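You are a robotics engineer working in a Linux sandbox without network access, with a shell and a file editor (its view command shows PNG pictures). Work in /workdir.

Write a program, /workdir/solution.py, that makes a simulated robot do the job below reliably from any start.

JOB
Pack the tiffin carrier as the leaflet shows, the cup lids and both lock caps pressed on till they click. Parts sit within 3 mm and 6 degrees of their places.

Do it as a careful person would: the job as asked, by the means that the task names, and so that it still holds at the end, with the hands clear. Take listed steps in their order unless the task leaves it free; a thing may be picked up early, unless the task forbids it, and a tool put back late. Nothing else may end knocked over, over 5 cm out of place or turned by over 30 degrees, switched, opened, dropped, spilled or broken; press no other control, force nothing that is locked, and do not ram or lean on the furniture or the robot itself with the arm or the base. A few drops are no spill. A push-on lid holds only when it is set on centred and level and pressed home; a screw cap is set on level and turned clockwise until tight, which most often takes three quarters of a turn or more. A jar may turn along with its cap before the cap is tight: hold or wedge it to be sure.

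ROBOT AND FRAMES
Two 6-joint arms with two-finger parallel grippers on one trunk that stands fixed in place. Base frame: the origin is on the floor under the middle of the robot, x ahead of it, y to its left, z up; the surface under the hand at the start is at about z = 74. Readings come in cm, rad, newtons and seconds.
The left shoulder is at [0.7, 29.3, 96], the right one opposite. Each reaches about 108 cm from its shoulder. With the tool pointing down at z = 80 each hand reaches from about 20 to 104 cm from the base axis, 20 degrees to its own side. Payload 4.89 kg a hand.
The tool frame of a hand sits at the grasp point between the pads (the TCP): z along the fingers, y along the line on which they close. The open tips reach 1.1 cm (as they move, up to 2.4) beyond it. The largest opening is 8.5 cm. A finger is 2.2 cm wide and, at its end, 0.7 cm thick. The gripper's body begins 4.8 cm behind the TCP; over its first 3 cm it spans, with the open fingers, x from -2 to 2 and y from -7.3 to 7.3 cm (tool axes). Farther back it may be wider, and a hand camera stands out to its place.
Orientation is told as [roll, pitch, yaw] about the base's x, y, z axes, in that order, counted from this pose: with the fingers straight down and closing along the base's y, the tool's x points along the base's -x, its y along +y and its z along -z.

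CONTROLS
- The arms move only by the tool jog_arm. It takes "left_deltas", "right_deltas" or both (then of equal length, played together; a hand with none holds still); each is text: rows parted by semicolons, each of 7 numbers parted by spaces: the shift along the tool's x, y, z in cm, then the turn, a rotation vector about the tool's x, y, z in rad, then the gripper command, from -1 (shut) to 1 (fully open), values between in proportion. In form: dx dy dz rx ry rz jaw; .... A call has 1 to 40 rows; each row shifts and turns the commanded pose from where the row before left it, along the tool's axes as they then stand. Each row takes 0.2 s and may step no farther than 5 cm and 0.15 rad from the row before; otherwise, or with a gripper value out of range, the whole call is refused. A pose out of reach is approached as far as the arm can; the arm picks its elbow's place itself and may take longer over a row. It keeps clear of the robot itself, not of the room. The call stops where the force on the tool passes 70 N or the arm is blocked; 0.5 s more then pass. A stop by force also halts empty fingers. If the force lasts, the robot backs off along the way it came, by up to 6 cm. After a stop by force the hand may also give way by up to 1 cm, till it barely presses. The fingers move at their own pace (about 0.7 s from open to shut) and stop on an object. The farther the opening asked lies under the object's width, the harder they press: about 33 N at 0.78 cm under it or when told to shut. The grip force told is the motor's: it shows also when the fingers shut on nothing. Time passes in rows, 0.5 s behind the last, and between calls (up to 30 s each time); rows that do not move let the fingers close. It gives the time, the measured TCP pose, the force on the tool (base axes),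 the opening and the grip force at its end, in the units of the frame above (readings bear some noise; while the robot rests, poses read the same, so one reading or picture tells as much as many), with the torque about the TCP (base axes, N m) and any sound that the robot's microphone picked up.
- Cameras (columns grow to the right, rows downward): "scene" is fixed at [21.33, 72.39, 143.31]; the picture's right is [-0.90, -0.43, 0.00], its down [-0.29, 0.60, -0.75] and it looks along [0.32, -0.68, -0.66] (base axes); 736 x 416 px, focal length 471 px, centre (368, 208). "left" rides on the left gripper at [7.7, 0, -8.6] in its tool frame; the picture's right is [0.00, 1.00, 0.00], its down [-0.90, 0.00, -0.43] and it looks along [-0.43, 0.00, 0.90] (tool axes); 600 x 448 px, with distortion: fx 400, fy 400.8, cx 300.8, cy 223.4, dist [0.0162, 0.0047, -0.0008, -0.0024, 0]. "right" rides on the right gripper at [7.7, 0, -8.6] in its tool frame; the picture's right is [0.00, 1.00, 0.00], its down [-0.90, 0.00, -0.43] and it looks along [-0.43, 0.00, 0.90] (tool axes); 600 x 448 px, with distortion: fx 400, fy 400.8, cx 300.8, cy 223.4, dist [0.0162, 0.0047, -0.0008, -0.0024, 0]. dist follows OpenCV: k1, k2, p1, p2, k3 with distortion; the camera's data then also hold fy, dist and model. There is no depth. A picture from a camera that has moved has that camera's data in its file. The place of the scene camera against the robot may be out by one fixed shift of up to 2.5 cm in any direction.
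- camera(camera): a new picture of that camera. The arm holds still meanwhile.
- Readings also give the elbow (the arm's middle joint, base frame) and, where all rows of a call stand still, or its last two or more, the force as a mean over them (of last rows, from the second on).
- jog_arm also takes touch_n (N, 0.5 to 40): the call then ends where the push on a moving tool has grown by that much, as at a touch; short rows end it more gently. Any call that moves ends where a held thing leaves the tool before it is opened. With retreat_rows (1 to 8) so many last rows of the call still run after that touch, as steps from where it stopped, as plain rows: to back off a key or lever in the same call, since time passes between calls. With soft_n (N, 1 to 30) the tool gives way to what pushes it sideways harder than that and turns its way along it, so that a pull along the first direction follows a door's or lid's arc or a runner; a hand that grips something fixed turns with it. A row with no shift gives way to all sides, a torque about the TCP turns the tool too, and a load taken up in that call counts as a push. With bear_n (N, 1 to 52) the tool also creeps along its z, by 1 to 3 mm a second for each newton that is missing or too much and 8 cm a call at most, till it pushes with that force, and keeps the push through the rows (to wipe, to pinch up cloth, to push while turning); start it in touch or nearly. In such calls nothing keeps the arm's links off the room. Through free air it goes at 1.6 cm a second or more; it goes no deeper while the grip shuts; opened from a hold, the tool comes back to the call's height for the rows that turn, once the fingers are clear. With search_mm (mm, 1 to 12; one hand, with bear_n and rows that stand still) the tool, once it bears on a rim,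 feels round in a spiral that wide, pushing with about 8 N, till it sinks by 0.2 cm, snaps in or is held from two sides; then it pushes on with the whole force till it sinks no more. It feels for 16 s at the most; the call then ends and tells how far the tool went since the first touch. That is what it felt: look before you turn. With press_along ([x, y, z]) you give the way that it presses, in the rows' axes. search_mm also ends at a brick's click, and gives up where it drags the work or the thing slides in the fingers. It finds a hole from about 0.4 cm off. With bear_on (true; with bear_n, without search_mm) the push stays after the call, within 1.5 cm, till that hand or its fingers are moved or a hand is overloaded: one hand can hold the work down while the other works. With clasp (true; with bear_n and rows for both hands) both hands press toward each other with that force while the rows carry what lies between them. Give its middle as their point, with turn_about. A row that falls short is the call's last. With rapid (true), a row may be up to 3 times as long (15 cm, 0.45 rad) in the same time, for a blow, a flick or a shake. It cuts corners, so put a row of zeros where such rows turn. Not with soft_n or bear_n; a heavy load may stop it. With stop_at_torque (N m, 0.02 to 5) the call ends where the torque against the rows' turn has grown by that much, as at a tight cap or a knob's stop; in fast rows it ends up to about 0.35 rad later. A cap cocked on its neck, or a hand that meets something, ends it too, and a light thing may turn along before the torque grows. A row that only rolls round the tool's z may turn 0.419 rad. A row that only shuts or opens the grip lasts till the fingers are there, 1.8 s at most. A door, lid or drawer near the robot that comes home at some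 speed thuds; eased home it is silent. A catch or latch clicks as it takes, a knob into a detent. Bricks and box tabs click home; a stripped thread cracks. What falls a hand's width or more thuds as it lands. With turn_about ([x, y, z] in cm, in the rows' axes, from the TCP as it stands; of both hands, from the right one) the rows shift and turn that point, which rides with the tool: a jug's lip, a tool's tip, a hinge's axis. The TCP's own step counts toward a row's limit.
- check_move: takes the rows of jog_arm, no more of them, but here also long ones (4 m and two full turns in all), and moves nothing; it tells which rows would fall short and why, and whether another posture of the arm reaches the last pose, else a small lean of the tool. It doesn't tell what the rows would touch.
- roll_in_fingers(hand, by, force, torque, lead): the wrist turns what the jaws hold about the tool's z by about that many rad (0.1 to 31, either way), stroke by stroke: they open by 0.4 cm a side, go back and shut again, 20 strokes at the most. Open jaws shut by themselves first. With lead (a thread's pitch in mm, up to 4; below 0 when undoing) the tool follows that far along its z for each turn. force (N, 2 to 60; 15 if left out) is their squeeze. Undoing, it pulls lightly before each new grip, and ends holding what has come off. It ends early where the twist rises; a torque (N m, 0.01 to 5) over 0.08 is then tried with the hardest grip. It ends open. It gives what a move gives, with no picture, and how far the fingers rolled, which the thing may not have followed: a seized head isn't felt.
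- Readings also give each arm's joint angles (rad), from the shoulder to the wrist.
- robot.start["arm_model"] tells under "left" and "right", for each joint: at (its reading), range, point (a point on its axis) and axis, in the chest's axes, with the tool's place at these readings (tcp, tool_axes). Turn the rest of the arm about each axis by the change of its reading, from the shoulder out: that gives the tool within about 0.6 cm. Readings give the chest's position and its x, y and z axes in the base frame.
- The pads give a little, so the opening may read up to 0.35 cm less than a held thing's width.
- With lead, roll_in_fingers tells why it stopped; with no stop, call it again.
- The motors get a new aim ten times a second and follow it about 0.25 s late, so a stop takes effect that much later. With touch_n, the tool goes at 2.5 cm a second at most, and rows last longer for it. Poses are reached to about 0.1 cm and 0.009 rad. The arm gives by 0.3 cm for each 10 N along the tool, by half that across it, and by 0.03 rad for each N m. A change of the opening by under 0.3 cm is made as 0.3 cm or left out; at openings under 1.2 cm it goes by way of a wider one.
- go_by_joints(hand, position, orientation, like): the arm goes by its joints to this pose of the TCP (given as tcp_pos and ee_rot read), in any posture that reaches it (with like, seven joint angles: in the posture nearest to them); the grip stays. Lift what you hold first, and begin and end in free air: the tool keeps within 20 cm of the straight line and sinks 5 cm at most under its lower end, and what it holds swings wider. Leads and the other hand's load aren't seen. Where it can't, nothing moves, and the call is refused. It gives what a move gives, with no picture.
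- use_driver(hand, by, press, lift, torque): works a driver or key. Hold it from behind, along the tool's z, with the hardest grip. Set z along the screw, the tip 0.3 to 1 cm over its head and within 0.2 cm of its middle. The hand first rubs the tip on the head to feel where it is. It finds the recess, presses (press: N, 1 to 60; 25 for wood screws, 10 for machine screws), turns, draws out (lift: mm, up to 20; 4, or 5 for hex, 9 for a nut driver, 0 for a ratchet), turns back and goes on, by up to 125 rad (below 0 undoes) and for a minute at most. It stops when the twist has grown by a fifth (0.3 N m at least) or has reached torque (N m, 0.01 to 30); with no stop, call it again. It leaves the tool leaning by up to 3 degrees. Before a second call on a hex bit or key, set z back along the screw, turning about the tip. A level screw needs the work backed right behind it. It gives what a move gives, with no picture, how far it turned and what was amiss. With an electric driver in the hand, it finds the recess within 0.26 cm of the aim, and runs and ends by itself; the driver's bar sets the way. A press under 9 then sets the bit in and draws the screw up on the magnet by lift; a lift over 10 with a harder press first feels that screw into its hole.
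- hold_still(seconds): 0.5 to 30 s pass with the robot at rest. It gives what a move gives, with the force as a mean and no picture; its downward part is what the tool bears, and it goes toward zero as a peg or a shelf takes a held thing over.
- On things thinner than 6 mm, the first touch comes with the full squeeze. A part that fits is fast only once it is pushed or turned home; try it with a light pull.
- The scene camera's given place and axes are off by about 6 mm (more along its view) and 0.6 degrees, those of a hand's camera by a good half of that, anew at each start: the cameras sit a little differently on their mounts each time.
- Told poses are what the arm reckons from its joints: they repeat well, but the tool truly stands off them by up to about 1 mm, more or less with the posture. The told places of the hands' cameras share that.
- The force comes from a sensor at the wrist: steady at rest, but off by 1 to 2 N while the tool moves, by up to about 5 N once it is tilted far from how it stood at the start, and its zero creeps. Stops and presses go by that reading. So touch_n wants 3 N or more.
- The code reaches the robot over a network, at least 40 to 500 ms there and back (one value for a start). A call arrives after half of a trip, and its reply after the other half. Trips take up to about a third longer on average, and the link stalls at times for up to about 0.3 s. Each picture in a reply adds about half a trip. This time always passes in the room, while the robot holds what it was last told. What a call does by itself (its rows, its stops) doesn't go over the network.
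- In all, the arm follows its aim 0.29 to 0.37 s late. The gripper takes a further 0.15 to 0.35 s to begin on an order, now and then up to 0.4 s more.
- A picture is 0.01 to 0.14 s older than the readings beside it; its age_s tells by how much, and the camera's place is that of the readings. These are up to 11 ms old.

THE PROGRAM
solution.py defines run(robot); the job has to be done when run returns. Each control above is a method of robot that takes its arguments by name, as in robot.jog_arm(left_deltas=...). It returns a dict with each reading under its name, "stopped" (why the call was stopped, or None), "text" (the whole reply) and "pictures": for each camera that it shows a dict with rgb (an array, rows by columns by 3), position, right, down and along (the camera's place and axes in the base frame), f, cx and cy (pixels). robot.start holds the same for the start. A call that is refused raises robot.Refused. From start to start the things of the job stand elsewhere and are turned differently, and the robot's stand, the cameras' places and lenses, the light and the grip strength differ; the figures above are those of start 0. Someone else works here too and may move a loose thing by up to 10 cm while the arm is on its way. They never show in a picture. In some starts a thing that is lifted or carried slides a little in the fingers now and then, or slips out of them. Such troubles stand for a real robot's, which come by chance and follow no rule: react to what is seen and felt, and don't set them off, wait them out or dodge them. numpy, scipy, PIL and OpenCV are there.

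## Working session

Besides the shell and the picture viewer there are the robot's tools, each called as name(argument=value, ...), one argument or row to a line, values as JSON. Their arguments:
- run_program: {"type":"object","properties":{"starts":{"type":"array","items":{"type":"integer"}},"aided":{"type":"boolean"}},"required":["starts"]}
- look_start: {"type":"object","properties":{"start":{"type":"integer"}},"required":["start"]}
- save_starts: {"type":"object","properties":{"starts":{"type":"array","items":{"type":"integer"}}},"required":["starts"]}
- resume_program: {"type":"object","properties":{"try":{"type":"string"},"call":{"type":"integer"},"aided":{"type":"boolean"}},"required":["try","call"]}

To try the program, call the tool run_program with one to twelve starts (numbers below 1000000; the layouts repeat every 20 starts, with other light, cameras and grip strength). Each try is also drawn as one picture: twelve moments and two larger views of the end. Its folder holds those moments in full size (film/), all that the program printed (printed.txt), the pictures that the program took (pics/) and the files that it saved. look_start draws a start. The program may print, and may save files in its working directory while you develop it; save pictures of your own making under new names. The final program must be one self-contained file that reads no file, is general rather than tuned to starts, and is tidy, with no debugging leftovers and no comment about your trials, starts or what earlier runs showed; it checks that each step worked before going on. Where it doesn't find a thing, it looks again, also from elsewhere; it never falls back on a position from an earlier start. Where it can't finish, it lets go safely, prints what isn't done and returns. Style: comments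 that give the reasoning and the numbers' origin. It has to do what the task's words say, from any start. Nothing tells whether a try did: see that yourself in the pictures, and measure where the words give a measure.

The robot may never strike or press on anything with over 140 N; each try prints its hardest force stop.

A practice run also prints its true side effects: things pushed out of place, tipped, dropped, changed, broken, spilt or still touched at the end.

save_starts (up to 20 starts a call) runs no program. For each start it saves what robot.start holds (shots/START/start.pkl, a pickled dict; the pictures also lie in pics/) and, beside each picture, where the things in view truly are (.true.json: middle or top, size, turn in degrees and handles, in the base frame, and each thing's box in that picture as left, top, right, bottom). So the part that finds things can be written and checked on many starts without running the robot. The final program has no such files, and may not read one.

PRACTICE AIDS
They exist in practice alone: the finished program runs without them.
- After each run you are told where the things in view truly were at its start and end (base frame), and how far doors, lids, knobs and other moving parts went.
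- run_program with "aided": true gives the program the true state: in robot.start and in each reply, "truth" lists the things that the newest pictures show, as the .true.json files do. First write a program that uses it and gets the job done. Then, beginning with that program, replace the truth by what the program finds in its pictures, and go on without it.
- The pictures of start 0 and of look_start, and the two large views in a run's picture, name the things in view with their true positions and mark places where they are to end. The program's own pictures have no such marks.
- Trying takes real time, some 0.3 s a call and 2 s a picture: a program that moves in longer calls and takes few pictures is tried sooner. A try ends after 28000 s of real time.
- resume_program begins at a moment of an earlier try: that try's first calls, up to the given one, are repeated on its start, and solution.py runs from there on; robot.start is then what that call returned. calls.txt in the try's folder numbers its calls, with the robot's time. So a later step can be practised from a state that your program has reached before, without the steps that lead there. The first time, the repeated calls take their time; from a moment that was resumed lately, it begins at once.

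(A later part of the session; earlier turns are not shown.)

run_program(
  starts=[223,230,231,232,233,234,235,236,237,238,239,240],
  aided=true,
)

```text
start 223: the program ran to its end; ended at 1653 s after 645 calls; force stops 0; side effects: none; picture: runs/035_start223/film.png
truly, at the start (base frame, cm): tiffin frame middle [82.7, -12.4, 84.4], turned -10.0 degrees; green tiffin tier middle [83.5, 26.0, 77.6], turned 0.0 degrees; cream tiffin tier middle [83.5, 9.0, 77.6], turned 0.0 degrees; pink tiffin tier middle [84.8, -29.7, 77.6], turned 178.0 degrees; dhal cup middle [79.9, 40.8, 75.5], turned -54.0 degrees; dhal cup middle [70.5, 21.5, 76.5], turned -90.0 degrees; roti parcel middle [60.0, 10.8, 76.6], turned -54.0 degrees; roti parcel middle [69.8, 7.4, 76.6], turned 79.0 degrees; vadai fritter middle [62.1, -43.9, 76.1], turned -31.0 degrees; vadai fritter middle [61.5, -51.5, 76.1], turned 105.0 degrees; vadai fritter middle [70.2, -25.5, 76.1], turned -90.0 degrees; vadai fritter middle [73.4, -41.5, 76.1], turned -154.0 degrees; tiffin cover middle [84.5, -45.3, 76.6], turned -90.0 degrees; tiffin handle middle [64.5, -9.5, 78.8], turned -90.0 degrees; orange cup lid middle [63.3, 30.0, 75.8], turned -90.0 degrees; orange cup lid middle [63.3, 21.0, 75.8], turned -90.0 degrees
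truly, at the end (base frame, cm): tiffin frame middle [82.8, -12.4, 84.4], turned -10.0 degrees; green tiffin tier middle [82.9, -12.4, 78.9], turned -10.0 degrees; cream tiffin tier middle [82.9, -12.3, 83.6], turned -10.0 degrees; pink tiffin tier middle [82.8, -12.4, 88.3], turned 170.0 degrees; dhal cup middle [82.3, -15.8, 78.3], turned -37.0 degrees; roti parcel middle [83.3, -9.7, 83.1], turned -11.0 degrees; tiffin cover middle [82.8, -12.4, 92.0], turned -68.0 degrees; tiffin handle middle [82.7, -12.4, 94.2], turned 170.0 degrees
The tiffin carrier is packed.

start 230: the program ran to its end; ended at 1785 s after 610 calls; force stops 0; side effects: tf cup0 on the floor; picture: runs/035_start230/film.png
truly, at the start (base frame, cm): tiffin frame middle [63.5, -9.9, 84.4], turned -90.0 degrees; green tiffin tier middle [73.1, 31.2, 77.6], turned 41.0 degrees; cream tiffin tier middle [67.6, 8.6, 77.6], turned 0.0 degrees; pink tiffin tier middle [67.5, -28.4, 77.6], turned 0.0 degrees; dhal cup middle [54.6, 29.6, 76.5], turned -90.0 degrees; dhal cup middle [49.1, 40.0, 75.5], turned -168.0 degrees; roti parcel middle [46.4, 4.3, 76.6], turned 176.0 degrees; roti parcel middle [54.8, 8.6, 76.6], turned -90.0 degrees; vadai fritter middle [46.3, -39.3, 76.1], turned 165.0 degrees; vadai fritter middle [75.4, -14.4, 76.1], turned -29.0 degrees; vadai fritter middle [42.4, -11.0, 75.6], turned 140.0 degrees; vadai fritter middle [50.5, -28.1, 76.1], turned 134.0 degrees; tiffin cover middle [68.5, -45.7, 76.6], turned -90.0 degrees; tiffin handle middle [48.5, -9.9, 78.8], turned -90.0 degrees; orange cup lid middle [46.3, 11.8, 75.8], turned -174.0 degrees; orange cup lid middle [52.5, 20.8, 75.8], turned -143.0 degrees
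truly, at the end (base frame, cm): tiffin frame middle [63.5, -9.9, 84.4], turned -90.0 degrees; green tiffin tier middle [63.5, -9.8, 78.9], turned -90.0 degrees; cream tiffin tier middle [67.6, 8.6, 77.6], turned 0.0 degrees; pink tiffin tier middle [67.5, -28.4, 77.6], turned 0.0 degrees; dhal cup middle [66.8, -9.8, 78.3], turned -178.0 degrees; roti parcel middle [46.4, 4.3, 76.6], turned 176.0 degrees; roti parcel middle [54.8, 8.6, 76.6], turned -90.0 degrees; vadai fritter middle [46.3, -39.3, 76.1], turned 165.0 degrees; vadai fritter middle [75.4, -14.4, 76.1], turned -29.0 degrees; vadai fritter middle [42.4, -11.0, 75.6], turned 140.0 degrees; vadai fritter middle [50.5, -28.1, 76.1], turned 134.0 degrees; tiffin cover middle [68.5, -45.7, 76.6], turned -90.0 degrees; tiffin handle middle [48.5, -9.9, 78.8], turned -90.0 degrees; orange cup lid middle [46.3, 11.8, 75.8], turned -174.0 degrees; orange cup lid middle [52.5, 20.8, 75.8], turned -143.0 degrees; brass lock cap middle [56.8, -38.2, 75.8], turned -173.0 degrees
Giving up: the dhal cup could not be packed. Not packed: dhal cup, cup

start 231: the program ran to its end; ended at 1565 s after 611 calls; force stops 0; side effects: none; picture: runs/035_start231/film.png
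truly, at the start (base frame, cm): tiffin frame middle [69.7, -4.3, 84.4], turned -90.0 degrees; green tiffin tier middle [76.5, 35.3, 77.6], turned -104.0 degrees; cream tiffin tier middle [73.6, 14.2, 77.6], turned 0.0 degrees; pink tiffin tier middle [73.8, -22.8, 77.6], turned 0.0 degrees; dhal cup middle [61.2, 36.2, 76.5], turned 17.0 degrees; dhal cup middle [60.5, 26.7, 76.5], turned -90.0 degrees; roti parcel middle [50.6, 9.9, 76.6], turned -21.0 degrees; roti parcel middle [51.1, 20.1, 76.6], turned -45.0 degrees; vadai fritter middle [50.5, -23.1, 76.1], turned -77.0 degrees; vadai fritter middle [62.5, -37.1, 76.1], turned -115.0 degrees; vadai fritter middle [51.8, -37.5, 76.1], turned 135.0 degrees; vadai fritter middle [81.1, -11.7, 76.1], turned -156.0 degrees; tiffin cover middle [75.0, -40.0, 76.6], turned -90.0 degrees; tiffin handle middle [54.7, -4.4, 78.8], turned -90.0 degrees; orange cup lid middle [53.3, 38.2, 75.8], turned -80.0 degrees; orange cup lid middle [48.5, -1.9, 75.5], turned 87.0 degrees
truly, at the end (base frame, cm): tiffin frame middle [69.7, -4.3, 84.4], turned -90.0 degrees; green tiffin tier middle [69.8, -4.4, 78.9], turned 90.0 degrees; cream tiffin tier middle [69.7, -4.4, 83.6], turned 90.0 degrees; pink tiffin tier middle [69.7, -4.4, 88.3], turned 90.0 degrees; tiffin cover middle [69.7, -4.4, 92.0], turned -71.0 degrees; tiffin handle middle [69.7, -4.4, 94.2], turned -90.0 degrees; brass lock cap middle [69.8, -12.3, 93.6], turned -103.0 degrees; brass lock cap middle [69.7, 3.7, 93.6], turned 167.0 degrees
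The tiffin carrier is packed.

start 232: the program ran to its end; ended at 1652 s after 632 calls; force stops 0; side effects: none; picture: runs/035_start232/film.png
truly, at the start (base frame, cm): tiffin frame middle [72.1, -4.6, 84.4], turned -157.0 degrees; green tiffin tier middle [73.5, 31.0, 77.6], turned 0.0 degrees; cream tiffin tier middle [73.5, 14.0, 77.6], turned 0.0 degrees; pink tiffin tier middle [73.5, -23.0, 77.6], turned 0.0 degrees; dhal cup middle [54.0, 46.9, 75.5], turned 31.0 degrees; dhal cup middle [59.5, 31.5, 76.5], turned -80.0 degrees; roti parcel middle [52.6, 17.2, 76.6], turned -156.0 degrees; roti parcel middle [60.7, 14.0, 76.6], turned -90.0 degrees; vadai fritter middle [48.5, -23.8, 75.7], turned -64.0 degrees; vadai fritter middle [63.1, -40.8, 76.1], turned 157.0 degrees; vadai fritter middle [56.9, -19.1, 76.1], turned 179.0 degrees; vadai fritter middle [47.3, -7.1, 75.1], turned -100.0 degrees; tiffin cover middle [74.5, -40.3, 76.6], turned -90.0 degrees; tiffin handle middle [54.5, -4.5, 78.8], turned -90.0 degrees; orange cup lid middle [66.2, 47.7, 74.8], turned -96.0 degrees; orange cup lid middle [49.9, 29.6, 75.8], turned -49.0 degrees
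truly, at the end (base frame, cm): tiffin frame middle [72.1, -4.6, 84.4], turned -157.0 degrees; green tiffin tier middle [72.1, -4.5, 78.9], turned 23.0 degrees; cream tiffin tier middle [72.1, -4.5, 83.6], turned 23.0 degrees; pink tiffin tier middle [72.1, -4.6, 88.3], turned 23.0 degrees; tiffin cover middle [72.2, -4.6, 92.0], turned -50.0 degrees; tiffin handle middle [72.2, -4.5, 94.2], turned -157.0 degrees; brass lock cap middle [79.5, -1.4, 93.6], turned 44.0 degrees; brass lock cap middle [64.8, -7.7, 93.6], turned 178.0 degrees
The tiffin carrier is packed.

start 233: the program ran to its end; ended at 1714 s after 674 calls; force stops 0; side effects: none; picture: runs/035_start233/film.png
truly, at the start (base frame, cm): tiffin frame middle [79.5, 5.5, 84.4], turned -90.0 degrees; green tiffin tier middle [83.5, 41.0, 77.6], turned 0.0 degrees; cream tiffin tier middle [83.5, 24.0, 77.6], turned 0.0 degrees; pink tiffin tier middle [83.5, -13.0, 77.6], turned 0.0 degrees; dhal cup middle [70.5, 45.0, 76.5], turned -90.0 degrees; dhal cup middle [71.8, 54.9, 75.5], turned 47.0 degrees; roti parcel middle [57.6, 26.2, 76.1], turned 92.0 degrees; roti parcel middle [70.7, 24.0, 76.6], turned -90.0 degrees; vadai fritter middle [70.1, -22.9, 76.1], turned -86.0 degrees; vadai fritter middle [70.0, -8.1, 76.1], turned 65.0 degrees; vadai fritter middle [58.7, 13.8, 75.7], turned -92.0 degrees; vadai fritter middle [62.0, -24.1, 76.1], turned -74.0 degrees; tiffin cover middle [84.5, -30.3, 76.6], turned -90.0 degrees; tiffin handle middle [64.5, 5.5, 78.8], turned -90.0 degrees; orange cup lid middle [63.2, 51.8, 75.3], turned 97.0 degrees; orange cup lid middle [63.4, 40.5, 75.8], turned 0.0 degrees
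truly, at the end (base frame, cm): tiffin frame middle [79.5, 5.5, 84.4], turned -89.0 degrees; green tiffin tier middle [79.6, 5.5, 78.9], turned -89.0 degrees; cream tiffin tier middle [79.6, 5.4, 83.6], turned 91.0 degrees; pink tiffin tier middle [79.5, 5.5, 88.3], turned -89.0 degrees; tiffin cover middle [79.6, 5.5, 92.0], turned -62.0 degrees; tiffin handle middle [79.6, 5.4, 94.2], turned -89.0 degrees; brass lock cap middle [79.6, -2.5, 93.6], turned -122.0 degrees; brass lock cap middle [79.4, 13.5, 93.6], turned 112.0 degrees
The tiffin carrier is packed.

start 234: the program ran to its end; ended at 2019 s after 800 calls; force stops 0; side effects: none; picture: runs/035_start234/film.png
truly, at the start (base frame, cm): tiffin frame middle [79.5, 0.5, 84.4], turned -90.0 degrees; green tiffin tier middle [87.2, 43.3, 77.6], turned 107.0 degrees; cream tiffin tier middle [83.5, 19.0, 77.6], turned 0.0 degrees; pink tiffin tier middle [83.5, -18.0, 77.6], turned 0.0 degrees; dhal cup middle [70.5, 40.0, 76.5], turned -90.0 degrees; dhal cup middle [70.5, 31.5, 76.5], turned -90.0 degrees; roti parcel middle [60.5, 24.1, 76.6], turned -153.0 degrees; roti parcel middle [70.7, 19.0, 76.6], turned -90.0 degrees; vadai fritter middle [58.0, -29.9, 75.5], turned 40.0 degrees; vadai fritter middle [59.9, 4.7, 76.1], turned 95.0 degrees; vadai fritter middle [59.6, -13.8, 76.1], turned -165.0 degrees; vadai fritter middle [66.5, -27.4, 76.1], turned -8.0 degrees; tiffin cover middle [81.2, -36.8, 76.6], turned -63.0 degrees; tiffin handle middle [64.5, 0.5, 78.8], turned -90.0 degrees; orange cup lid middle [63.2, 33.6, 75.8], turned -73.0 degrees; orange cup lid middle [66.0, 54.8, 74.8], turned -6.0 degrees
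truly, at the end (base frame, cm): tiffin frame middle [79.5, 0.5, 84.4], turned -90.0 degrees; green tiffin tier middle [79.4, 0.6, 78.9], turned 90.0 degrees; cream tiffin tier middle [79.5, 0.4, 83.6], turned 90.0 degrees; pink tiffin tier middle [79.5, 0.5, 88.3], turned -89.0 degrees; tiffin cover middle [79.5, 0.5, 92.0], turned -35.0 degrees; tiffin handle middle [79.5, 0.4, 94.2], turned -90.0 degrees; brass lock cap middle [79.5, -7.5, 93.6], turned 114.0 degrees; brass lock cap middle [79.5, 8.5, 93.6], turned 93.0 degrees
The tiffin carrier is packed.

start 235: the program ran to its end; ended at 1671 s after 667 calls; force stops 0; side effects: none; picture: runs/035_start235/film.png
truly, at the start (base frame, cm): tiffin frame middle [79.5, -4.5, 84.4], turned -90.0 degrees; green tiffin tier middle [86.9, 34.1, 77.6], turned -12.0 degrees; cream tiffin tier middle [83.5, 14.0, 77.6], turned 0.0 degrees; pink tiffin tier middle [83.5, -23.0, 77.6], turned 0.0 degrees; dhal cup middle [70.5, 35.0, 76.5], turned -90.0 degrees; dhal cup middle [70.5, 26.5, 76.5], turned -90.0 degrees; roti parcel middle [61.4, 16.0, 76.6], turned -138.0 degrees; roti parcel middle [62.3, 46.4, 75.6], turned 9.0 degrees; vadai fritter middle [63.0, -20.5, 76.1], turned -90.0 degrees; vadai fritter middle [58.5, -29.3, 75.7], turned 12.0 degrees; vadai fritter middle [70.2, -20.5, 76.1], turned -90.0 degrees; vadai fritter middle [73.1, -36.6, 76.1], turned -33.0 degrees; tiffin cover middle [84.5, -40.3, 76.6], turned -90.0 degrees; tiffin handle middle [64.5, -4.5, 78.8], turned -90.0 degrees; orange cup lid middle [71.5, 45.7, 74.8], turned -94.0 degrees; orange cup lid middle [63.3, 26.0, 75.8], turned -90.0 degrees
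truly, at the end (base frame, cm): tiffin frame middle [79.5, -4.5, 84.4], turned -90.0 degrees; green tiffin tier middle [79.5, -4.4, 78.9], turned -89.0 degrees; cream tiffin tier middle [79.6, -4.5, 83.6], turned 90.0 degrees; pink tiffin tier middle [79.5, -4.4, 88.3], turned -89.0 degrees; roti parcel middle [82.3, -4.5, 83.1], turned -90.0 degrees; roti parcel middle [77.0, -4.5, 83.1], turned -90.0 degrees; vadai fritter middle [82.1, -7.1, 87.3], turned -148.0 degrees; vadai fritter middle [76.7, -1.8, 87.3], turned -26.0 degrees; vadai fritter middle [82.1, -1.8, 87.3], turned -32.0 degrees; vadai fritter middle [76.8, -7.2, 87.3], turned 41.0 degrees; tiffin cover middle [79.4, -4.5, 92.0], turned -66.0 degrees; tiffin handle middle [79.4, -4.4, 94.2], turned -90.0 degrees; brass lock cap middle [79.6, -12.5, 93.6], turned -135.0 degrees; brass lock cap middle [79.4, 3.5, 93.6], turned 135.0 degrees
The tiffin carrier is packed.

start 236: the program ran to its end; ended at 748 s after 148 calls; force stops 0; side effects: none; picture: runs/035_start236/film.png
truly, at the start (base frame, cm): tiffin frame middle [84.5, 5.5, 84.4], turned -90.0 degrees; green tiffin tier middle [91.0, 50.5, 77.5], turned 56.0 degrees; cream tiffin tier middle [88.5, 24.0, 77.6], turned 0.0 degrees; pink tiffin tier middle [88.5, -13.0, 77.6], turned 0.0 degrees; dhal cup middle [75.3, 57.2, 75.5], turned 10.0 degrees; dhal cup middle [75.5, 36.5, 76.5], turned -90.0 degrees; roti parcel middle [66.8, 20.1, 76.6], turned 16.0 degrees; roti parcel middle [75.7, 24.0, 76.6], turned -90.0 degrees; vadai fritter middle [62.6, -4.6, 75.4], turned -99.0 degrees; vadai fritter middle [63.7, -24.6, 75.7], turned -88.0 degrees; vadai fritter middle [68.9, -12.5, 76.1], turned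 25.0 degrees; vadai fritter middle [62.8, 9.6, 75.5], turned -10.0 degrees; tiffin cover middle [89.5, -30.3, 76.6], turned -90.0 degrees; tiffin handle middle [69.5, 5.5, 78.8], turned -90.0 degrees; orange cup lid middle [65.3, 55.0, 74.8], turned 72.0 degrees; orange cup lid middle [63.7, 38.2, 75.6], turned 167.0 degrees
truly, at the end (base frame, cm): tiffin frame middle [84.5, 5.5, 84.4], turned -90.0 degrees; green tiffin tier middle [84.4, 5.4, 78.9], turned 90.0 degrees; cream tiffin tier middle [88.5, 24.0, 77.6], turned 0.0 degrees; pink tiffin tier middle [88.5, -13.0, 77.6], turned 0.0 degrees; dhal cup middle [75.3, 57.2, 75.5], turned 10.0 degrees; dhal cup middle [75.5, 36.5, 76.5], turned -90.0 degrees; roti parcel middle [66.8, 20.1, 76.6], turned 16.0 degrees; roti parcel middle [75.7, 24.0, 76.6], turned -90.0 degrees; vadai fritter middle [62.6, -4.6, 75.4], turned -99.0 degrees; vadai fritter middle [63.7, -24.6, 75.7], turned -88.0 degrees; vadai fritter middle [68.9, -12.5, 76.1], turned 25.0 degrees; vadai fritter middle [62.8, 9.6, 75.5], turned -10.0 degrees; tiffin cover middle [89.5, -30.3, 76.6], turned -90.0 degrees; tiffin handle middle [69.5, 5.5, 78.8], turned -90.0 degrees; orange cup lid middle [65.3, 55.0, 74.8], turned 72.0 degrees; orange cup lid middle [63.7, 38.2, 75.6], turned 167.0 degrees
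Giving up: the dhal cup could not be packed. Not packed: dhal cup, dha

start 237: the program ran to its end; ended at 1857 s after 648 calls; force stops 0; side effects: none; picture: runs/035_start237/film.png
truly, at the start (base frame, cm): tiffin frame middle [80.8, 10.0, 84.4], turned -90.0 degrees; green tiffin tier middle [91.8, 51.3, 77.6], turned -80.0 degrees; cream tiffin tier middle [84.8, 28.5, 77.6], turned 0.0 degrees; pink tiffin tier middle [84.9, -8.5, 77.6], turned 0.0 degrees; dhal cup middle [71.7, 49.4, 76.5], turned -90.0 degrees; dhal cup middle [71.7, 40.9, 76.5], turned -90.0 degrees; roti parcel middle [64.8, 28.4, 76.6], turned -90.0 degrees; roti parcel middle [72.0, 28.4, 76.6], turned -90.0 degrees; vadai fritter middle [72.2, -6.1, 76.1], turned 7.0 degrees; vadai fritter middle [67.4, -16.5, 76.1], turned -18.0 degrees; vadai fritter middle [75.6, -27.0, 76.1], turned 4.0 degrees; vadai fritter middle [58.1, 1.5, 75.1], turned 38.0 degrees; tiffin cover middle [86.0, -25.8, 76.6], turned -90.0 degrees; tiffin handle middle [65.8, 9.9, 78.8], turned -90.0 degrees; orange cup lid middle [70.4, 63.0, 74.8], turned 180.0 degrees; orange cup lid middle [61.0, 37.9, 75.8], turned 109.0 degrees
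truly, at the end (base frame, cm): tiffin frame middle [80.8, 10.0, 84.4], turned -90.0 degrees; green tiffin tier middle [80.9, 10.0, 78.9], turned -90.0 degrees; cream tiffin tier middle [80.9, 9.9, 83.6], turned 90.0 degrees; pink tiffin tier middle [80.8, 9.9, 88.3], turned -90.0 degrees; tiffin cover middle [80.8, 10.0, 92.0], turned -63.0 degrees; tiffin handle middle [80.9, 9.9, 94.2], turned -89.0 degrees; brass lock cap middle [80.9, 2.0, 93.6], turned -122.0 degrees; brass lock cap middle [80.8, 18.0, 93.6], turned 76.0 degrees
The tiffin carrier is packed.

start 238: the program ran to its end; ended at 1926 s after 723 calls; force stops 0; side effects: none; picture: runs/035_start238/film.png
truly, at the start (base frame, cm): tiffin frame middle [74.5, 10.5, 84.4], turned -90.0 degrees; green tiffin tier middle [83.0, 53.7, 77.6], turned 22.0 degrees; cream tiffin tier middle [78.5, 29.0, 77.6], turned 0.0 degrees; pink tiffin tier middle [78.5, -8.0, 77.6], turned 0.0 degrees; dhal cup middle [65.5, 50.0, 76.5], turned -90.0 degrees; dhal cup middle [65.5, 41.5, 76.5], turned -90.0 degrees; roti parcel middle [55.9, 27.3, 76.6], turned -29.0 degrees; roti parcel middle [64.3, 58.7, 75.6], turned 158.0 degrees; vadai fritter middle [52.8, -9.7, 75.5], turned 116.0 degrees; vadai fritter middle [63.8, -29.2, 76.1], turned 150.0 degrees; vadai fritter middle [52.8, -25.5, 75.5], turned 89.0 degrees; vadai fritter middle [53.1, 5.2, 75.6], turned 119.0 degrees; tiffin cover middle [79.5, -25.3, 76.6], turned -90.0 degrees; tiffin handle middle [59.5, 10.5, 78.8], turned -90.0 degrees; orange cup lid middle [58.3, 50.0, 75.8], turned -90.0 degrees; orange cup lid middle [58.3, 41.0, 75.8], turned -90.0 degrees
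truly, at the end (base frame, cm): tiffin frame middle [74.5, 10.5, 84.4], turned -90.0 degrees; green tiffin tier middle [74.7, 10.5, 78.9], turned -90.0 degrees; cream tiffin tier middle [74.6, 10.5, 83.6], turned -90.0 degrees; pink tiffin tier middle [74.6, 10.5, 88.3], turned -90.0 degrees; tiffin cover middle [74.5, 10.5, 92.0], turned -55.0 degrees; tiffin handle middle [74.6, 10.5, 94.2], turned -90.0 degrees; brass lock cap middle [74.5, 18.5, 93.6], turned 120.0 degrees; brass lock cap middle [74.5, 2.5, 93.6], turned 92.0 degrees
The tiffin carrier is packed.

start 239: the program ran to its end; ended at 1623 s after 611 calls; force stops 0; side effects: none; picture: runs/035_start239/film.png
truly, at the start (base frame, cm): tiffin frame middle [64.5, 10.5, 84.4], turned -90.0 degrees; green tiffin tier middle [74.3, 53.2, 77.6], turned -81.0 degrees; cream tiffin tier middle [75.5, 29.1, 77.6], turned 178.0 degrees; pink tiffin tier middle [68.5, -8.0, 77.6], turned 0.0 degrees; dhal cup middle [43.1, 22.9, 76.1], turned 155.0 degrees; dhal cup middle [61.3, 44.7, 76.5], turned 29.0 degrees; roti parcel middle [62.1, 56.6, 76.3], turned 84.0 degrees; roti parcel middle [57.9, 24.4, 76.6], turned -2.0 degrees; vadai fritter middle [46.7, -21.2, 76.1], turned -122.0 degrees; vadai fritter middle [50.5, -2.9, 76.1], turned 158.0 degrees; vadai fritter middle [43.5, 14.5, 75.7], turned 72.0 degrees; vadai fritter middle [57.2, -25.1, 76.1], turned -1.0 degrees; tiffin cover middle [69.5, -25.3, 76.6], turned -90.0 degrees; tiffin handle middle [49.5, 10.5, 78.8], turned -90.0 degrees; orange cup lid middle [46.2, 54.3, 75.5], turned -21.0 degrees; orange cup lid middle [57.2, 36.5, 75.8], turned 100.0 degrees
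truly, at the end (base frame, cm): tiffin frame middle [64.5, 10.5, 84.4], turned -90.0 degrees; green tiffin tier middle [64.6, 10.5, 78.9], turned 90.0 degrees; cream tiffin tier middle [64.6, 10.5, 83.6], turned 90.0 degrees; pink tiffin tier middle [64.5, 10.5, 88.3], turned -90.0 degrees; tiffin cover middle [64.6, 10.5, 92.0], turned -56.0 degrees; tiffin handle middle [64.6, 10.5, 94.2], turned -90.0 degrees; brass lock cap middle [64.5, 2.5, 93.6], turned -118.0 degrees; brass lock cap middle [64.5, 18.5, 93.6], turned 156.0 degrees
The tiffin carrier is packed.

start 240: the program ran to its end; ended at 1602 s after 598 calls; force stops 0; side effects: none; picture: runs/035_start240/film.png
truly, at the start (base frame, cm): tiffin frame middle [69.5, -9.5, 84.4], turned -90.0 degrees; green tiffin tier middle [75.8, 35.0, 77.6], turned -22.0 degrees; cream tiffin tier middle [73.5, 9.0, 77.6], turned 0.0 degrees; pink tiffin tier middle [73.5, -28.0, 77.6], turned 0.0 degrees; dhal cup middle [60.5, 30.0, 76.5], turned -90.0 degrees; dhal cup middle [60.5, 21.5, 76.5], turned -90.0 degrees; roti parcel middle [57.5, 7.3, 76.6], turned 105.0 degrees; roti parcel middle [58.1, 43.8, 75.6], turned -123.0 degrees; vadai fritter middle [47.4, -25.7, 75.1], turned -90.0 degrees; vadai fritter middle [48.3, -41.0, 75.6], turned 12.0 degrees; vadai fritter middle [54.8, -25.1, 76.1], turned 36.0 degrees; vadai fritter middle [56.0, -40.7, 76.1], turned 155.0 degrees; tiffin cover middle [74.5, -45.3, 76.6], turned -90.0 degrees; tiffin handle middle [54.5, -9.5, 78.8], turned -90.0 degrees; orange cup lid middle [53.3, 30.0, 75.8], turned -90.0 degrees; orange cup lid middle [53.3, 21.0, 75.8], turned -90.0 degrees
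truly, at the end (base frame, cm): tiffin frame middle [69.5, -9.5, 84.4], turned -89.0 degrees; green tiffin tier middle [69.5, -9.5, 78.9], turned -89.0 degrees; cream tiffin tier middle [69.5, -9.6, 83.6], turned 91.0 degrees; pink tiffin tier middle [69.6, -9.6, 88.3], turned 91.0 degrees; tiffin cover middle [69.5, -9.6, 92.0], turned -55.0 degrees; tiffin handle middle [69.6, -9.6, 94.2], turned -89.0 degrees; brass lock cap middle [69.4, -1.5, 93.6], turned 135.0 degrees; brass lock cap middle [69.6, -17.5, 93.6], turned -116.0 degrees
The tiffin carrier is packed.
```

```bash
cd /workdir; cat runs/035_start230/printed.txt | head -30; echo; cat runs/035_start236/printed.txt | head -30; echo; cat lg.sh; grep -n "rods" runs/035_*/log.txt | cut -c1-150 | head -40; python3 tools/fe.py 035
```

```text
Giving up: the dhal cup could not be packed. Not packed: dhal cup, cup

Giving up: the dhal cup could not be packed. Not packed: dhal cup, dha

#!/bin/sh
# lg.sh run start from to
awk -v a=$3 -v b=$4 '{n=substr($1,2)+0} n>=a && n<=b' /workdir/runs/$1_start$2/log.txt | sed -e 's/the force on the tool changed by as much as was asked; the *c* *o*/touch /' -e "s/jog {'touch_n': 4.0} stopped in //" -e 's/ hand)//' -e 's/  */ /g' -e 's/\[ /[/g' -e 's/ \]/]/g' -e 's/ None tcp/ tcp/' -e 's/the commanded pose is now the measured one//' | cut -c1-${5:-170}
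runs/035_start223/log.txt:11:[84 259s]   rods sc 0.26 off [0.04 0.02] -0.1 true [0.1 0.1]
runs/035_start223/log.txt:89:[241 704s]   rods sc 0.26 off [0.1  0.06] -0.4 true [0.2 0. ]
runs/035_start223/log.txt:128:[335 938s]   rods sc 0.24 off [0.04 0.01] -0.1 true [0.1 0. ]
runs/035_start230/log.txt:15:[86 283s]   rods sc 0.54 off [-0.02  0.09] 0.1 true [0.  0.1]
runs/035_start231/log.txt:13:[83 221s]   rods sc 0.42 off [ 0.01 -0.04] -0.1 true [0. 0.]
runs/035_start231/log.txt:79:[226 598s]   rods sc 0.38 off [ 0.05 -0.05] 0.4 true [ 0.  -0.1]
runs/035_start231/log.txt:108:[303 791s]   rods sc 0.58 off [-0.05 -0.12] 0.2 true [ 0.  -0.1]
runs/035_start232/log.txt:13:[82 223s]   rods sc 0.16 off [-0.03  0.02] 0.3 true [-0.1  0.1]
runs/035_start232/log.txt:72:[216 617s]   rods sc 0.30 off [-0.06  0.04] 0.0 true [0.  0.1]
runs/035_start232/log.txt:105:[293 814s]   rods sc 0.34 off [-0.03 -0.06] 0.4 true [0. 0.]
runs/035_start233/log.txt:28:[136 338s]   rods sc 0.31 off [-0.11  0.12] 0.0 true [0.  0.1]
runs/035_start233/log.txt:93:[272 723s]   rods sc 0.38 off [ 0.08 -0.05] 0.1 true [ 0.1 -0.1]
runs/035_start233/log.txt:124:[348 912s]   rods sc 0.62 off [-0.05 -0.02] -0.0 true [0. 0.]
runs/035_start234/log.txt:15:[85 245s]   rods sc 0.35 off [-0.07  0.11] -0.2 true [-0.1  0.1]
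runs/035_start234/log.txt:78:[220 628s]   rods sc 0.41 off [-0.05 -0.03] 0.5 true [-0.1 -0.1]
runs/035_start234/log.txt:119:[316 857s]   rods sc 0.63 off [-0.    0.03] 0.3 true [0. 0.]
runs/035_start235/log.txt:13:[82 235s]   rods sc 0.30 off [-0.03  0.1 ] -0.1 true [0.  0.2]
runs/035_start235/log.txt:95:[256 723s]   rods sc 0.44 off [ 0.05 -0.02] -0.1 true [0.1 0. ]
runs/035_start235/log.txt:135:[349 964s]   rods sc 0.64 off [-0.    0.09] 0.1 true [0.  0.1]
runs/035_start236/log.txt:13:[83 256s]   rods sc 0.38 off [-0.05 -0.09] 0.3 true [-0.1 -0.1]
runs/035_start237/log.txt:13:[82 253s]   rods sc 0.46 off [-0.07  0.05] -0.0 true [0. 0.]
runs/035_start237/log.txt:77:[215 674s]   rods sc 0.39 off [ 0.06 -0.04] 0.2 true [ 0.1 -0.1]
runs/035_start237/log.txt:108:[289 892s]   rods sc 0.59 off [-0.04 -0.01] -0.3 true [ 0.  -0.1]
runs/035_start238/log.txt:13:[86 255s]   rods sc 0.63 off [0.07 0.08] 0.0 true [0.1 0.1]
runs/035_start238/log.txt:78:[222 642s]   rods sc 0.79 off [0.03 0.01] -0.2 true [0.1 0. ]
runs/035_start238/log.txt:109:[298 852s]   rods sc 0.62 off [-0.02  0.  ] -0.1 true [0. 0.]
runs/035_start239/log.txt:13:[85 245s]   rods sc 0.38 off [-0.02 -0.01] -0.0 true [0. 0.]
runs/035_start239/log.txt:82:[230 642s]   rods sc 0.78 off [0.04 0.06] 0.0 true [0.1 0. ]
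runs/035_start239/log.txt:109:[303 841s]   rods sc 0.65 off [-0.05  0.02] -0.1 true [0. 0.]
runs/035_start240/log.txt:13:[82 237s]   rods sc 0.48 off [-0.09  0.1 ] 0.2 true [-0.1  0.1]
runs/035_start240/log.txt:77:[217 633s]   rods sc 0.52 off [-0.05 -0.05] -0.2 true [0. 0.]
runs/035_start240/log.txt:108:[294 850s]   rods sc 0.86 off [ 0.07 -0.07] 0.0 true [0.1 0. ]
dhal 20 frame mean 0.14 [0.15 0.18 0.19 0.21 0.21 0.31] host mean 0.08 [0.11 0.12 0.12 0.12 0.14 0.16] ['035/238']
roti 20 frame mean 0.17 [0.25 0.28 0.33 0.33 0.33 0.33] host mean 0.13 [0.17 0.23 0.23 0.23 0.23 0.34] ['035/235', '035/238', '035/239', '035/240']
vadai 40 frame mean 0.11 [0.17 0.19 0.21 0.21 0.21 0.3 ] host mean 0.11 [0.17 0.17 0.2  0.21 0.21 0.3 ] ['035/232']
green 12 frame mean 0.11 [0.1  0.1  0.14 0.14 0.14 0.2 ] host mean 0.11 [0.1  0.1  0.14 0.14 0.14 0.2 ] []
cream 10 frame mean 0.11 [0.1  0.1  0.1  0.14 0.14 0.14] host mean 0.11 [0.1  0.1  0.1  0.14 0.14 0.14] []
pink 10 frame mean 0.05 [0.   0.1  0.1  0.1  0.1  0.14] host mean 0.05 [0.   0.1  0.1  0.1  0.1  0.14] []
cover 10 frame mean 0.06 [0.1 0.1 0.1 0.1 0.1 0.1] host mean 0.06 [0.1 0.1 0.1 0.1 0.1 0.1] []
handle 10 frame mean 0.12 [0.1  0.14 0.14 0.14 0.14 0.14] host mean 0.12 [0.1  0.14 0.14 0.14 0.14 0.14] []
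```

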